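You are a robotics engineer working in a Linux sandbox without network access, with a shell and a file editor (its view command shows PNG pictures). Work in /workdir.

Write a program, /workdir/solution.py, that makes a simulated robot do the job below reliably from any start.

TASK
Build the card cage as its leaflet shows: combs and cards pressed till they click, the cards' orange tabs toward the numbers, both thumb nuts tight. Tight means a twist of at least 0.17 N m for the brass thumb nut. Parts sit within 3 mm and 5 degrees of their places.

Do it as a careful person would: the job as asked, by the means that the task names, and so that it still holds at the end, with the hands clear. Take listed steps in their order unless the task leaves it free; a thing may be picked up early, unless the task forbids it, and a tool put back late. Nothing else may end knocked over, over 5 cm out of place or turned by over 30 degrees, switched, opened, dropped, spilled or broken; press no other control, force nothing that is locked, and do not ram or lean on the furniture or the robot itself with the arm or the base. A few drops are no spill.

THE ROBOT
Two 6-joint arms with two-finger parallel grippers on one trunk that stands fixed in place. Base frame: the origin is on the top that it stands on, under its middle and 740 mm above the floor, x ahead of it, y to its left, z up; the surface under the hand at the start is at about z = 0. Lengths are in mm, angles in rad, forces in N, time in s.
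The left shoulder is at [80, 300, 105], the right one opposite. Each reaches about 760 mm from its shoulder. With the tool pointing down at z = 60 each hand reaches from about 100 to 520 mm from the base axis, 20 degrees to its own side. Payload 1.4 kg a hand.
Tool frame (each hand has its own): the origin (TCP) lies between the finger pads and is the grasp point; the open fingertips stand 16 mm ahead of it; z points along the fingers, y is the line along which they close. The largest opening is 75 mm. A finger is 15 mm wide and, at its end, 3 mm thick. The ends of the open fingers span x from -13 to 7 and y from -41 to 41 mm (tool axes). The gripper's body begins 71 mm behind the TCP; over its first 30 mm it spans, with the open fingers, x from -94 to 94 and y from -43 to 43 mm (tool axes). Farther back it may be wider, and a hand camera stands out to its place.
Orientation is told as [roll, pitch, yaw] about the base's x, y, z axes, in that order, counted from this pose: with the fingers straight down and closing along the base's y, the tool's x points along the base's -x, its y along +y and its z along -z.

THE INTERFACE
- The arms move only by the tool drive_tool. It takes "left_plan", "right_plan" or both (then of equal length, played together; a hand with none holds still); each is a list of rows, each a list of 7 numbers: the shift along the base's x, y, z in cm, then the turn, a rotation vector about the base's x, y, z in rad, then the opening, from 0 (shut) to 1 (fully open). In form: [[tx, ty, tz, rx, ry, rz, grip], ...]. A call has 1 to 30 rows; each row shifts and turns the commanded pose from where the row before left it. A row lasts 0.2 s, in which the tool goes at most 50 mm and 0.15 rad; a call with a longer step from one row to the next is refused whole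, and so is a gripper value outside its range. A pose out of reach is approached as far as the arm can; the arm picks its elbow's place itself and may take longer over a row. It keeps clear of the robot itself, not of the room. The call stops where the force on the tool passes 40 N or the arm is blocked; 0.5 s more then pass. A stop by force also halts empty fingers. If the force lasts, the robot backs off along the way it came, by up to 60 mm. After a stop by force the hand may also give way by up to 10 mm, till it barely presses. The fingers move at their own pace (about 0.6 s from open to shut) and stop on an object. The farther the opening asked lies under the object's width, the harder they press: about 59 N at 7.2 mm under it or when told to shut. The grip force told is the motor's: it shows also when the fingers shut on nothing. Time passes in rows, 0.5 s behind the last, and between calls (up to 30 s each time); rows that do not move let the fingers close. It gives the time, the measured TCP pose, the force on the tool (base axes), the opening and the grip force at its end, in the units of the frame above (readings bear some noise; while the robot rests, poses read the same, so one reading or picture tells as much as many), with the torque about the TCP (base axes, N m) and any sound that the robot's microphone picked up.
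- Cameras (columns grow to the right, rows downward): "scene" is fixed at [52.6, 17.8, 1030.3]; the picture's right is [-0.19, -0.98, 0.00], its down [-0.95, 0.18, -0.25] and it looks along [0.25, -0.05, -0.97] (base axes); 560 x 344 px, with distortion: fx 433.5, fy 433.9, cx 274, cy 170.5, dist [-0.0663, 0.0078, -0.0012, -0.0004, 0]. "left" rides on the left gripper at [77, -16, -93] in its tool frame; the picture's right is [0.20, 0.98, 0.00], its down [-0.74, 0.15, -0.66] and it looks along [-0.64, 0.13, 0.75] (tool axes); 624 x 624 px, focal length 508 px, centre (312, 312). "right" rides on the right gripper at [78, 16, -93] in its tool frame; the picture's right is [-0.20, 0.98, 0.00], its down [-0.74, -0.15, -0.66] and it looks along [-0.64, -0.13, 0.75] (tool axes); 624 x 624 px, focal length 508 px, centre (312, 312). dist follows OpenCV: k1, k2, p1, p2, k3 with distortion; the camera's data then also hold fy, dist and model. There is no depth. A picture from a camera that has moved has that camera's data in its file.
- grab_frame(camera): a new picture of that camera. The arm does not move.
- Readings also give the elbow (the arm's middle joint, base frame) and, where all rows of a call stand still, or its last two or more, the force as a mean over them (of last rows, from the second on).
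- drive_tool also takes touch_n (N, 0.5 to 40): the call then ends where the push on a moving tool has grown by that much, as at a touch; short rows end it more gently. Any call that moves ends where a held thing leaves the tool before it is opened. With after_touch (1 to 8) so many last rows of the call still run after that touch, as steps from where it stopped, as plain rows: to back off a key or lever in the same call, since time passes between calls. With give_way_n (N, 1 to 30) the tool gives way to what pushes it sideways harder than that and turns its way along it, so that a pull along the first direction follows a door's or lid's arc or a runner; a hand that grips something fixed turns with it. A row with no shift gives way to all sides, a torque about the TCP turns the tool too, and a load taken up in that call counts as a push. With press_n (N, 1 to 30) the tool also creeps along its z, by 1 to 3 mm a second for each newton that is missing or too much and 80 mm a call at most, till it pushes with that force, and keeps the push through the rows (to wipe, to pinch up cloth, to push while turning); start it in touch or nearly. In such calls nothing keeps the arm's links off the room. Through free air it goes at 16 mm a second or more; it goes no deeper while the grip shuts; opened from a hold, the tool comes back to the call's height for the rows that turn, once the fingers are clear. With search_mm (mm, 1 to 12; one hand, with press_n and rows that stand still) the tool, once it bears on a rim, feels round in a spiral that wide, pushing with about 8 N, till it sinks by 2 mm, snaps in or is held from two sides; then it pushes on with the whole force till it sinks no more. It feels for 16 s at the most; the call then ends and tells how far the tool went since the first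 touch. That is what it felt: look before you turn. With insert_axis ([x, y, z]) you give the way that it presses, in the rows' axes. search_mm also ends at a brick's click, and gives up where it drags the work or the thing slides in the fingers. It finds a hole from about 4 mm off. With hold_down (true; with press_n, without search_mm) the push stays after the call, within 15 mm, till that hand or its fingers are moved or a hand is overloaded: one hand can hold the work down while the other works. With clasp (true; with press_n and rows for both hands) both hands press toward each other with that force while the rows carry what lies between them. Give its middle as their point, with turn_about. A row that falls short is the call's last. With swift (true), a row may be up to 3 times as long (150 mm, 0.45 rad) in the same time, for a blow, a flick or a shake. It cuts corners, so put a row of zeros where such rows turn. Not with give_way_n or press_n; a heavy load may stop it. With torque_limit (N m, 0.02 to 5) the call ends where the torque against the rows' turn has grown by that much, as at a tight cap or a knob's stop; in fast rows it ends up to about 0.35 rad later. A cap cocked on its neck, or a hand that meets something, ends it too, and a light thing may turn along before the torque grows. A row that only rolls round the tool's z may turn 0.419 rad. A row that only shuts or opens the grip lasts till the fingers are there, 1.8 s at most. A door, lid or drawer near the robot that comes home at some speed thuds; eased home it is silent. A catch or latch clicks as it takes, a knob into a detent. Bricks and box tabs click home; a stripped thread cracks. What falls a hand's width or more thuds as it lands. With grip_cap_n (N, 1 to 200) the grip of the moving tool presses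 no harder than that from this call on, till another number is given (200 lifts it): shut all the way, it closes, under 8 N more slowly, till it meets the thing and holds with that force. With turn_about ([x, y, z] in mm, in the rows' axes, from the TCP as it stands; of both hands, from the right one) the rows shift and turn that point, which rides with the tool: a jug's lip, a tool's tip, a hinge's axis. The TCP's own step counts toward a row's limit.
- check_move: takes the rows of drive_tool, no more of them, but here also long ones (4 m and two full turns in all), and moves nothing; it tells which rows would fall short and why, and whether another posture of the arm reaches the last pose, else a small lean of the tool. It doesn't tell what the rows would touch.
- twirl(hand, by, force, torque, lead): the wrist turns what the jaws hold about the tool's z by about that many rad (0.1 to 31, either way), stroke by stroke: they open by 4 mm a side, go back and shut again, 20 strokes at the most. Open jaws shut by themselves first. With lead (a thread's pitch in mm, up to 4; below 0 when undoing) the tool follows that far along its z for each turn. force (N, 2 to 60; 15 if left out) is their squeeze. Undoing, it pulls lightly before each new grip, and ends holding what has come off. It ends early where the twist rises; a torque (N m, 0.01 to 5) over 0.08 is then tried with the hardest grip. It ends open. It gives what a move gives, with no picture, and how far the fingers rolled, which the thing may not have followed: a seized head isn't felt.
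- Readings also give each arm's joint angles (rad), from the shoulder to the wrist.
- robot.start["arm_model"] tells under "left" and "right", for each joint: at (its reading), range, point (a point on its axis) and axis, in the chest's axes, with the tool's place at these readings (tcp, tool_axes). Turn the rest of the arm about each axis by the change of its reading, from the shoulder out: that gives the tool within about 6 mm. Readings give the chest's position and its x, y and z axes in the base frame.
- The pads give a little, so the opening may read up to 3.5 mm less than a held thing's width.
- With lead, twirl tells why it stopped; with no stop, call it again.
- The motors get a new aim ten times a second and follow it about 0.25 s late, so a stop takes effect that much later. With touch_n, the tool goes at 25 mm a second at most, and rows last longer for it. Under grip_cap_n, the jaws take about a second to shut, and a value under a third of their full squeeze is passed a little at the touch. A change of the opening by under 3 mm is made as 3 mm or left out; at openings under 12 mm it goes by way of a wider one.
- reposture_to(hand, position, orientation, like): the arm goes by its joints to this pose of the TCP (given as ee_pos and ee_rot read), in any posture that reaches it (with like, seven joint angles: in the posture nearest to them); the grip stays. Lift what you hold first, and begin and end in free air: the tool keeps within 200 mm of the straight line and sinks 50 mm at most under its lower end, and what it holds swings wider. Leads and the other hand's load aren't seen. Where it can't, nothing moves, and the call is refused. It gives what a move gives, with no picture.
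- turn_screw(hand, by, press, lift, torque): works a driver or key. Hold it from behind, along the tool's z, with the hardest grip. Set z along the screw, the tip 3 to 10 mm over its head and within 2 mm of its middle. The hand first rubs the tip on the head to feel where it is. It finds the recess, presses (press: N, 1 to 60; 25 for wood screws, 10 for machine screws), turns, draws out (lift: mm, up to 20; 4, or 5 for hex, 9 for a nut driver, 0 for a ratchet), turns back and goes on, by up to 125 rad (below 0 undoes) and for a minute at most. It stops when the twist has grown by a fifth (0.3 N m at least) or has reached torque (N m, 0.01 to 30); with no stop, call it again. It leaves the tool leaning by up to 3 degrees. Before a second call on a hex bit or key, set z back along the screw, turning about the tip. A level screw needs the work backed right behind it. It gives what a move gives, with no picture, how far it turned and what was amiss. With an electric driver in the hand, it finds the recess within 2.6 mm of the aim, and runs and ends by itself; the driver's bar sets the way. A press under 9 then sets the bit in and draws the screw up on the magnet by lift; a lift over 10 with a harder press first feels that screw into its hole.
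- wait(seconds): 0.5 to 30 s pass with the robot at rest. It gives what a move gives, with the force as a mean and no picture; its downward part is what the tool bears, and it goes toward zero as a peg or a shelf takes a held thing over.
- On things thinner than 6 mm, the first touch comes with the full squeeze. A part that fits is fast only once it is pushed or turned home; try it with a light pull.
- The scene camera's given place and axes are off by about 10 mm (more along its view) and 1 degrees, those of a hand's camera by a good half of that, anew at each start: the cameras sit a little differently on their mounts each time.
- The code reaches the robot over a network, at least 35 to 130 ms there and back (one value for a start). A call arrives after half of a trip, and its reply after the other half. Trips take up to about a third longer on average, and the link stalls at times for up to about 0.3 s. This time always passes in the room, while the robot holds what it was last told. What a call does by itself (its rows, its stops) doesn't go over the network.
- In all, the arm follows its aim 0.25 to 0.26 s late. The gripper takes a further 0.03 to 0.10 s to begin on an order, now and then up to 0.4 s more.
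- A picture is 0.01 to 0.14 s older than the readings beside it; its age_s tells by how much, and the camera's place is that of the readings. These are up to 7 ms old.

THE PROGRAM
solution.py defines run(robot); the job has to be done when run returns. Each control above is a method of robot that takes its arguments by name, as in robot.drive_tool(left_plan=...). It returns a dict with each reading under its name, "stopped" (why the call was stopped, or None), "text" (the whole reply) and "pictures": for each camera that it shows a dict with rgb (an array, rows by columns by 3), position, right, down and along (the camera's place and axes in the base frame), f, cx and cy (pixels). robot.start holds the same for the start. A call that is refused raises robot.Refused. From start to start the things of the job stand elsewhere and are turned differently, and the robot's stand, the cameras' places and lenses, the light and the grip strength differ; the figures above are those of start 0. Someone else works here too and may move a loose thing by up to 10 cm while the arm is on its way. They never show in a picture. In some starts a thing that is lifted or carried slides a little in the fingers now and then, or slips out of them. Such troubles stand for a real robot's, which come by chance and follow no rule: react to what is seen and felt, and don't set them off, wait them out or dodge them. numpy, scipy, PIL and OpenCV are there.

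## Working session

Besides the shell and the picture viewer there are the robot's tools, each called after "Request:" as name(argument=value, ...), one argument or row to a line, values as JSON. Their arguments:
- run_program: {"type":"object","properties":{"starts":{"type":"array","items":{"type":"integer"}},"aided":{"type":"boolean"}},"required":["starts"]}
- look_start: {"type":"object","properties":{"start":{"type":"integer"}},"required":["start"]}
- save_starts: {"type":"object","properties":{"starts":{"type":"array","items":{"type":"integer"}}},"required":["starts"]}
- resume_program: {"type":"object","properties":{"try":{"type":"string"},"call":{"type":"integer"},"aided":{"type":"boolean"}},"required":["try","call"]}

Start 0 reads:
time: 0.0
left_ee_pos: [398.6, 296.9, 133.3]
left_ee_rot: [-0.005, -0.002, 0.002]
left_contact_force: [-0.8, -0.3, 0.0]
left_wrist_torque: [0.01, 0.01, -0.05]
left_grip_width: 75.0
left_gripper_force: 0.1
left_joint angles: [0.005, 0.435, 0.0, 1.26, 1.443, 1.566, 0.007]
left_elbow: [191.1, 298.8, 344.0]
right_ee_pos: [397.0, -297.7, 131.9]
right_ee_rot: [0.005, 0.003, -0.006]
right_contact_force: [-0.9, -0.2, 0.4]
right_wrist_torque: [0.02, 0.0, 0.02]
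right_grip_width: 75.0
right_gripper_force: 0.1
right_joint angles: [0.003, 0.433, 0.0, 1.269, 1.442, 1.566, 0.01]
right_elbow: [191.2, -299.1, 344.9]
chest position: [-0.2, -0.0, 105.1]
chest axes: [[1.0, 0.0, 0.0], [0.0, 1.0, 0.0], [0.0, 0.0, 1.0]]
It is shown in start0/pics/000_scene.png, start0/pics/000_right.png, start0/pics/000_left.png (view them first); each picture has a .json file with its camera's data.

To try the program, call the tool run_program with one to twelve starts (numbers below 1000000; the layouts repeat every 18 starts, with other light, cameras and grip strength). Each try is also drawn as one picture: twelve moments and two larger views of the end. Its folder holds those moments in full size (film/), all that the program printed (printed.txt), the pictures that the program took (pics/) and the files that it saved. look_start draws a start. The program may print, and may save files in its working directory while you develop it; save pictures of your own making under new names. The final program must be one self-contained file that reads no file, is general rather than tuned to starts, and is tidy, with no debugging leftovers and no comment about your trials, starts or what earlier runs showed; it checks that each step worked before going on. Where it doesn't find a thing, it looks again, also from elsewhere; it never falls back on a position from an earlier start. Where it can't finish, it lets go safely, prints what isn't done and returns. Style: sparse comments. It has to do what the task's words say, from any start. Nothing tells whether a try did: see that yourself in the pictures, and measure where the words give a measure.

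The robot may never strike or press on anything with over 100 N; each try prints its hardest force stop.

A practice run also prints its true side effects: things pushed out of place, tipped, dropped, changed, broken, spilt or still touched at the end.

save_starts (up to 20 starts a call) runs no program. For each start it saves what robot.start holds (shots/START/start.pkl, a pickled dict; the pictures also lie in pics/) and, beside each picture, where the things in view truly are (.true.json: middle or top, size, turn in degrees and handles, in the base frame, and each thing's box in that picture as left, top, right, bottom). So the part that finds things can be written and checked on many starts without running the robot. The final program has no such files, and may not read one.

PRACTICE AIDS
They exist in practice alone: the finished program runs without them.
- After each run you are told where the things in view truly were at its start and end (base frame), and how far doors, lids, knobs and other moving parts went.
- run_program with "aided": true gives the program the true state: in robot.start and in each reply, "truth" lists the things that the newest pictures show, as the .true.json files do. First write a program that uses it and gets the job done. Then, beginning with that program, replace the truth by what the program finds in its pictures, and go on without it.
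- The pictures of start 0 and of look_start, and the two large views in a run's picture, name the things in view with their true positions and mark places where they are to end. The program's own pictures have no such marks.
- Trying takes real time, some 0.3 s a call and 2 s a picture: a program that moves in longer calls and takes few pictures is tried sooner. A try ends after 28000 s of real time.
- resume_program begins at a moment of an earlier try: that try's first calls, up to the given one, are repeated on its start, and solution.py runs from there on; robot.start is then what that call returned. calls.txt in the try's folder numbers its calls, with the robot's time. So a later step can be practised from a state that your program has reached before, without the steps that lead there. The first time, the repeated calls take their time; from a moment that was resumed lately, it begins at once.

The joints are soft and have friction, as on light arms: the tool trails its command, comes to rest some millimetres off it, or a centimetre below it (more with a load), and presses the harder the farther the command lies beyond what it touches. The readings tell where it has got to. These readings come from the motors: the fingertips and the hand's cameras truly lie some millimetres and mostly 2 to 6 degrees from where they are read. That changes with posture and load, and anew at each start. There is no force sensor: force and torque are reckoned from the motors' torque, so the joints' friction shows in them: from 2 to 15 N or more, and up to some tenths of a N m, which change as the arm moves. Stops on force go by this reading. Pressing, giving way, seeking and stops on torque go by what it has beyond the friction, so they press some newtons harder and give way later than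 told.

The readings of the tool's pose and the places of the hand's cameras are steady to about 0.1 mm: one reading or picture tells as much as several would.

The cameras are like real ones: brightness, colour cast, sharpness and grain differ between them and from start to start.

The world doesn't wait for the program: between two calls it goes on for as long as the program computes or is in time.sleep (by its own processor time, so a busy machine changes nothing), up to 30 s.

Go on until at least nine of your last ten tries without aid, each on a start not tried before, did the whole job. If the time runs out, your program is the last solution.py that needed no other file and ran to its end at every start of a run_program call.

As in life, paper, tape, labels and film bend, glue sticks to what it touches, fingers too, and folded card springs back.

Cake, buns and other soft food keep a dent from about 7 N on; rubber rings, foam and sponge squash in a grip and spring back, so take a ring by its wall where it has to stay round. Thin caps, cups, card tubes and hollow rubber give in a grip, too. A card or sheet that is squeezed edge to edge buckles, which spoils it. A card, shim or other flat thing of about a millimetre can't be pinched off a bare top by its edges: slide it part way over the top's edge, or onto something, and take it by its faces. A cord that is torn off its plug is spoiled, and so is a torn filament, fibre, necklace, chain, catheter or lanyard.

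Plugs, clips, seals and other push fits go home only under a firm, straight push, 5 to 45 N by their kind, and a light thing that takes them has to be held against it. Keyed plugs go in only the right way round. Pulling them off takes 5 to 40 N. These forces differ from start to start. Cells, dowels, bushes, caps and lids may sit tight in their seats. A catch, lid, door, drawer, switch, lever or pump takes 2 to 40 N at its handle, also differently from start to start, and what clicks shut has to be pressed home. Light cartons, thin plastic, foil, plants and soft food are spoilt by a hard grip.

```bash
cd /workdir; ls -laR . | head -50; cat start0/pics/*.json; nproc; free -g; python3 -c "import numpy, scipy, cv2; print(numpy.__version__, scipy.__version__, cv2.__version__)"
```

```text
.:
total 16
drwxr-xr-x  4 agent agent 4096 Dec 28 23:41 .
drwxr-xr-x 22 root  root  4096 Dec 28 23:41 ..
drwxr-xr-x  2 agent agent 4096 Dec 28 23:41 pics
drwxr-xr-x  3 agent agent 4096 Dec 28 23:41 start0

./pics:
total 8
drwxr-xr-x 2 agent agent 4096 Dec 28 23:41 .
drwxr-xr-x 4 agent agent 4096 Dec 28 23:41 ..

./start0:
total 12
drwxr-xr-x 3 agent agent 4096 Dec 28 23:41 .
drwxr-xr-x 4 agent agent 4096 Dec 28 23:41 ..
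drwxr-xr-x 2 agent agent 4096 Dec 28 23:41 pics

./start0/pics:
total 1228
drwxr-xr-x 2 agent agent   4096 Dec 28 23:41 .
drwxr-xr-x 3 agent agent   4096 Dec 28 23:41 ..
-rw-r--r-- 1 agent agent    195 Jan  1  1970 000_left.json
-rw-r--r-- 1 agent agent 496405 Jan  1  1970 000_left.png
-rw-r--r-- 1 agent agent    197 Jan  1  1970 000_right.json
-rw-r--r-- 1 agent agent 397220 Jan  1  1970 000_right.png
-rw-r--r-- 1 agent agent    275 Jan  1  1970 000_scene.json
-rw-r--r-- 1 agent agent 337030 Jan  1  1970 000_scene.png
{"position": [319.9, 282.1, 227.2], "right": [-0.2047, 0.9789, -0.007], "down": [0.7364, 0.1587, 0.6577], "along": [0.6449, 0.1295, -0.7532], "f": 507.8, "cx": 312.0, "cy": 312.0, "age_s": 0.023}{"position": [320.1, -280.8, 224.5], "right": [0.2096, 0.9778, 0.0034], "down": [0.7392, -0.1607, 0.6541], "along": [0.6401, -0.1346, -0.7564], "f": 507.8, "cx": 312.0, "cy": 312.0, "age_s": 0.047}{"position": [52.6, 17.8, 1030.3], "right": [-0.1897, -0.9818, 0.0], "down": [-0.9506, 0.1837, -0.2502], "along": [0.2457, -0.0475, -0.9682], "f": 433.5, "cx": 274.0, "cy": 170.5, "fy": 433.9, "dist": [-0.0663, 0.0078, -0.0012, -0.0004, 0], "model": "radial", "age_s": 0.017}2
               total        used        free      shared  buff/cache   available
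Mem:               3           0           3           0           0           3
Swap:              0           0           0
2.3.5 1.16.1 4.12.0
```

View /workdir/start0/pics/000_scene.png

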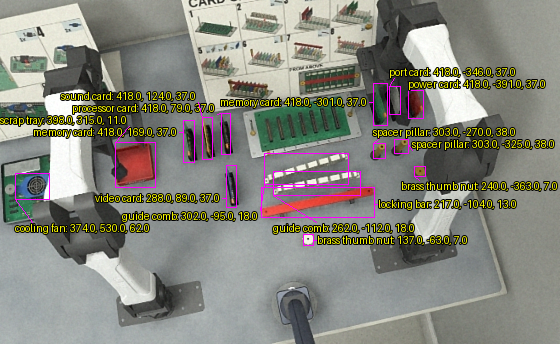

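View /workdir/start0/pics/000_right.png

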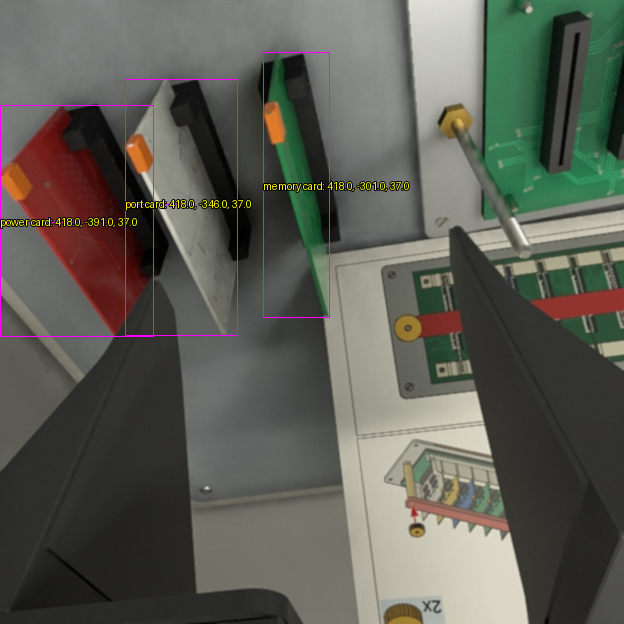

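View /workdir/start0/pics/000_left.png

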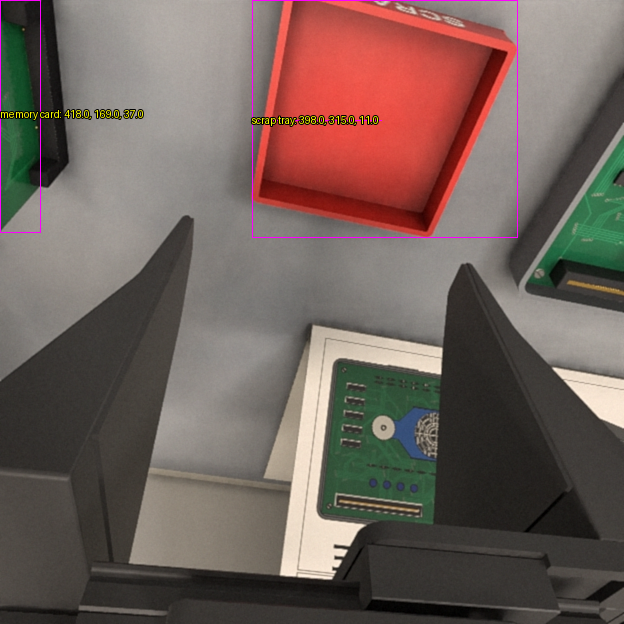

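Request:
save_starts(
  starts=[0,1,2,3,4,5,6,7,8,9,10,11,12,13,14,15,16,17],
)

```text
shots/0: start.pkl, pics/000_scene.true.json, pics/000_right.true.json, pics/000_left.true.json
shots/1: start.pkl, pics/000_scene.true.json, pics/000_right.true.json, pics/000_left.true.json
shots/2: start.pkl, pics/000_scene.true.json, pics/000_right.true.json, pics/000_left.true.json
shots/3: start.pkl, pics/000_scene.true.json, pics/000_right.true.json, pics/000_left.true.json
shots/4: start.pkl, pics/000_scene.true.json, pics/000_right.true.json, pics/000_left.true.json
shots/5: start.pkl, pics/000_scene.true.json, pics/000_right.true.json, pics/000_left.true.json
shots/6: start.pkl, pics/000_scene.true.json, pics/000_right.true.json, pics/000_left.true.json
shots/7: start.pkl, pics/000_scene.true.json, pics/000_right.true.json, pics/000_left.true.json
shots/8: start.pkl, pics/000_scene.true.json, pics/000_right.true.json, pics/000_left.true.json
shots/9: start.pkl, pics/000_scene.true.json, pics/000_right.true.json, pics/000_left.true.json
shots/10: start.pkl, pics/000_scene.true.json, pics/000_right.true.json, pics/000_left.true.json
shots/11: start.pkl, pics/000_scene.true.json, pics/000_right.true.json, pics/000_left.true.json
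shots/12: start.pkl, pics/000_scene.true.json, pics/000_right.true.json, pics/000_left.true.json
shots/13: start.pkl, pics/000_scene.true.json, pics/000_right.true.json, pics/000_left.true.json
shots/14: start.pkl, pics/000_scene.true.json, pics/000_right.true.json, pics/000_left.true.json
shots/15: start.pkl, pics/000_scene.true.json, pics/000_right.true.json, pics/000_left.true.json
shots/16: start.pkl, pics/000_scene.true.json, pics/000_right.true.json, pics/000_left.true.json
shots/17: start.pkl, pics/000_scene.true.json, pics/000_right.true.json, pics/000_left.true.json
```

```bash
cd /workdir; ls -R shots/0; cat shots/0/pics/000_scene.true.json; echo; python3 -c "
import pickle
s=pickle.load(open('shots/0/start.pkl','rb'))
for k,v in s.items():
    if k=='pictures':
        for c,p in v.items(): print(c,{a:(b if a!='rgb' else b.shape) for a,b in p.items()})
    else: print(k,':',v)
"
```

```text
shots/0:
pics
start.pkl

shots/0/pics:
000_left.json
000_left.png
000_left.true.json
000_right.json
000_right.png
000_right.true.json
000_scene.json
000_scene.png
000_scene.true.json
{"time_s": 0.0, "things": [{"name": "spacer pillar", "centre": [303.0, -270.0, 38.0], "size": [15.0, 15.0, 68.0], "yaw": -90.0, "tilt": 0, "foot_top_z": [4.0, 72.0], "box": [373, 143, 385, 158]}, {"name": "spacer pillar", "centre": [303.0, -325.0, 38.0], "size": [15.0, 15.0, 68.0], "yaw": -90.0, "tilt": 0, "foot_top_z": [4.0, 72.0], "box": [394, 139, 408, 153]}, {"name": "locking bar", "centre": [217.0, -104.0, 13.0], "size": [268.0, 20.0, 8.0], "yaw": -90.0, "tilt": 0, "foot_top_z": [9.0, 17.0], "box": [261, 187, 374, 217]}, {"name": "guide comb", "centre": [302.0, -95.0, 18.0], "size": [212.0, 12.0, 35.0], "yaw": -85.0, "tilt": 0, "foot_top_z": [0.0, 35.0], "box": [264, 153, 348, 184]}, {"name":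 "guide comb", "centre": [262.0, -112.0, 18.0], "size": [212.0, 12.0, 35.0], "yaw": -90.0, "tilt": 0, "foot_top_z": [0.0, 35.0], "box": [273, 171, 360, 195]}, {"name": "power card", "centre": [418.0, -391.0, 37.0], "size": [6.0, 88.0, 63.0], "yaw": -90.0, "tilt": 1, "foot_top_z": [5.0, 68.0], "box": [408, 90, 423, 118]}, {"name": "processor card", "centre": [418.0, 79.0, 37.0], "size": [6.0, 88.0, 63.0], "yaw": -90.0, "tilt": 1, "foot_top_z": [5.0, 68.0], "box": [221, 113, 230, 154]}, {"name": "memory card", "centre": [418.0, 169.0, 37.0], "size": [6.0, 88.0, 63.0], "yaw": -90.0, "tilt": 1, "foot_top_z": [5.0, 68.0], "box": [183, 120, 194, 162]}, {"name": "memory card", "centre": [418.0, -301.0, 37.0], "size": [6.0, 88.0, 63.0], "yaw": -90.0, "tilt": 1, "foot_top_z": [5.0, 68.0], "box": [373, 83, 387, 125]}, {"name": "video card", "centre": [288.0, 89.0, 37.0], "size": [6.0, 88.0, 63.0], "yaw": -90.0, "tilt": 1, "foot_top_z": [5.0, 68.0], "box": [226, 165, 236, 207]}, {"name": "sound card", "centre": [418.0, 124.0, 37.0], "size": [6.0, 88.0, 63.0], "yaw": -90.0, "tilt": 1, "foot_top_z": [5.0, 68.0], "box": [202, 117, 212, 159]}, {"name": "port card", "centre": [418.0, -346.0, 37.0], "size": [6.0, 88.0, 63.0], "yaw": -90.0, "tilt": 1, "foot_top_z": [5.0, 68.0], "box": [389, 86, 400, 114]}, {"name": "brass thumb nut", "centre": [240.0, -363.0, 7.0], "size": [25.0, 25.0, 13.0], "yaw": 34.0, "tilt": 0, "foot_top_z": [0.0, 13.0], "box": [414, 166, 425, 176]}, {"name": "brass thumb nut", "centre": [137.0, -63.0, 7.0], "size": [25.0, 25.0, 13.0], "yaw": 86.0, "tilt": 0, "foot_top_z": [0.0, 13.0], "box": [303, 234, 313, 245]}, {"name": "scrap tray", "centre": [398.0, 315.0, 11.0], "size": [90.0, 90.0, 22.0], "yaw": -90.0, "tilt": 0, "foot_top_z": [0.0, 22.0], "box": [115, 142, 155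, 187]}, {"name": "cooling fan", "centre": [374.0, 530.0, 62.0], "size": [132.0, 50.0, 15.0], "yaw": -90.0, "tilt": 0, "foot_top_z": [55.0, 70.0], "box": [15, 173, 49, 199]}]}
stopped : None
text : time: 0.0
left_ee_pos: [398.6, 296.9, 133.3]
left_ee_rot: [-0.005, -0.002, 0.002]
left_contact_force: [-0.8, -0.3, 0.0]
left_wrist_torque: [0.01, 0.01, -0.05]
left_grip_width: 75.0
left_gripper_force: 0.1
left_joint angles: [0.005, 0.435, 0.0, 1.26, 1.443, 1.566, 0.007]
left_elbow: [191.1, 298.8, 344.0]
right_ee_pos: [397.0, -297.7, 131.9]
right_ee_rot: [0.005, 0.003, -0.006]
right_contact_force: [-0.9, -0.2, 0.4]
right_wrist_torque: [0.02, 0.0, 0.02]
right_grip_width: 75.0
right_gripper_force: 0.1
right_joint angles: [0.003, 0.433, 0.0, 1.269, 1.442, 1.566, 0.01]
right_elbow: [191.2, -299.1, 344.9]
chest position: [-0.2, -0.0, 105.1]
chest axes: [[1.0, 0.0, 0.0], [0.0, 1.0, 0.0], [0.0, 0.0, 1.0]]
time : 0.0
left_ee_pos : [398.6, 296.9, 133.3]
left_ee_rot : [-0.005, -0.002, 0.002]
left_contact_force : [-0.8, -0.3, 0.0]
left_wrist_torque : [0.01, 0.01, -0.05]
left_grip_width : 75.0
left_gripper_force : 0.1
left_joint angles : [0.005, 0.435, 0.0, 1.26, 1.443, 1.566, 0.007]
left_elbow : [191.1, 298.8, 344.0]
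right_ee_pos : [397.0, -297.7, 131.9]
right_ee_rot : [0.005, 0.003, -0.006]
right_contact_force : [-0.9, -0.2, 0.4]
right_wrist_torque : [0.02, 0.0, 0.02]
right_grip_width : 75.0
right_gripper_force : 0.1
right_joint angles : [0.003, 0.433, 0.0, 1.269, 1.442, 1.566, 0.01]
right_elbow : [191.2, -299.1, 344.9]
chest position : [-0.2, -0.0, 105.1]
chest axes : [[1.0, 0.0, 0.0], [0.0, 1.0, 0.0], [0.0, 0.0, 1.0]]
scene {'position': array([  52.6,   17.8, 1030.3]), 'right': array([-0.1897, -0.9818,  0.    ]), 'down': array([-0.9506,  0.1837, -0.2502]), 'along': array([ 0.2457, -0.0475, -0.9682]), 'f': 433.5, 'cx': 274.0, 'cy': 170.5, 'fy': 433.9, 'dist': array([-0.0663,  0.0078, -0.0012, -0.0004,  0.    ]), 'model': 'radial', 'age_s': 0.017, 'rgb': (344, 560, 3)}
right {'position': array([ 320.1, -280.8,  224.5]), 'right': array([0.2096, 0.9778, 0.0034]), 'down': array([ 0.7392, -0.1607,  0.6541]), 'along': array([ 0.6401, -0.1346, -0.7564]), 'f': 507.8, 'cx': 312.0, 'cy': 312.0, 'age_s': 0.047, 'rgb': (624, 624, 3)}
left {'position': array([319.9, 282.1, 227.2]), 'right': array([-0.2047,  0.9789, -0.007 ]), 'down': array([0.7364, 0.1587, 0.6577]), 'along': array([ 0.6449,  0.1295, -0.7532]), 'f': 507.8, 'cx': 312.0, 'cy': 312.0, 'age_s': 0.023, 'rgb': (624, 624, 3)}
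arm_model : {'left': {'at': [0.00506, 0.43529, 0.00017, 1.25995, 1.44409, 1.56504, 0.0075], 'range': [[-2.58309, 3.01942], [-1.53589, 2.05949], [0.0, 0.0], [0.03491, 3.05433], [-1.53589, 1.53589], [0.03491, 3.10669], [-2.05949, 2.05949]], 'point': [[60.0, 300.0, -40.9], [80.0, 299.9, 0.0], [80.0, 299.9, 0.0], [191.3, 299.3, 239.4], [441.9, 298.1, 268.6], [481.5, 297.9, 194.7], [442.1, 297.9, 159.3]], 'axis': [[0.0, 0.0, -1.0], [0.005, 1.0, 0.0], [0.0, 0.0, 0.0], [0.005, 1.0, 0.0], [0.005, 1.0, 0.0], [1.0, -0.005, 0.0024], [-0.0023, 0.0058, 1.0]], 'slides': [False, False, False, False, False, False, False], 'tcp': [398.4, 297.0, 28.2], 'tool_axes': [[-1.0, -0.0026, -0.0023], [-0.0026, 1.0, -0.0058], [0.0023, -0.0058, -1.0]]}, 'right': {'at': [0.00401, 0.43371, 0.0, 1.26868, 1.44217, 1.56608, 0.00977], 'range': [[-2.58309, 3.01942], [-1.53589, 2.05949], [0.0, 0.0], [0.03491, 3.05433], [-1.53589, 1.53589], [0.03491, 3.10669], [-2.05949, 2.05949]], 'point': [[60.0, -300.0, -40.9], [80.0, -299.9, 0.0], [80.0, -299.9, 0.0], [190.9, -299.4, 239.6], [441.7, -298.4, 266.9], [481.0, -298.3, 192.8], [441.4, -298.3, 157.6]], 'axis': [[0.0, 0.0, 1.0], [-0.004, 1.0, 0.0], [0.0, 0.0, 0.0], [-0.004, 1.0, 0.0], [-0.004, 1.0, 0.0], [-1.0, -0.004, 0.0029], [-0.0029, 0.0047, -1.0]], 'slides': [False, False, False, False, False, False, False], 'tcp': [397.0, -297.4, 26.8], 'tool_axes': [[-1.0, 0.0058, 0.003], [0.0058, 1.0, 0.0047], [-0.0029, 0.0047, -1.0]]}}
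```

```bash
cd /workdir; mkdir -p tmp; python3 -c "
import pickle, numpy as np, cv2
from PIL import Image
for g in range(3):
    ims=[]
    for i in range(g*6,g*6+6):
        s=pickle.load(open(f'shots/{i}/start.pkl','rb'))
        im=s['pictures']['scene']['rgb'].copy()
        im=cv2.resize(im,None,fx=1.6,fy=1.6,interpolation=cv2.INTER_CUBIC)
        cv2.putText(im,str(i),(5,25),0,0.9,(255,255,0),2)
        ims.append(im)
    Image.fromarray(np.vstack([np.hstack(ims[k:k+2]) for k in (0,2,4)])).save(f'tmp/m{g}.png')
"
```

```text
(no output)
```

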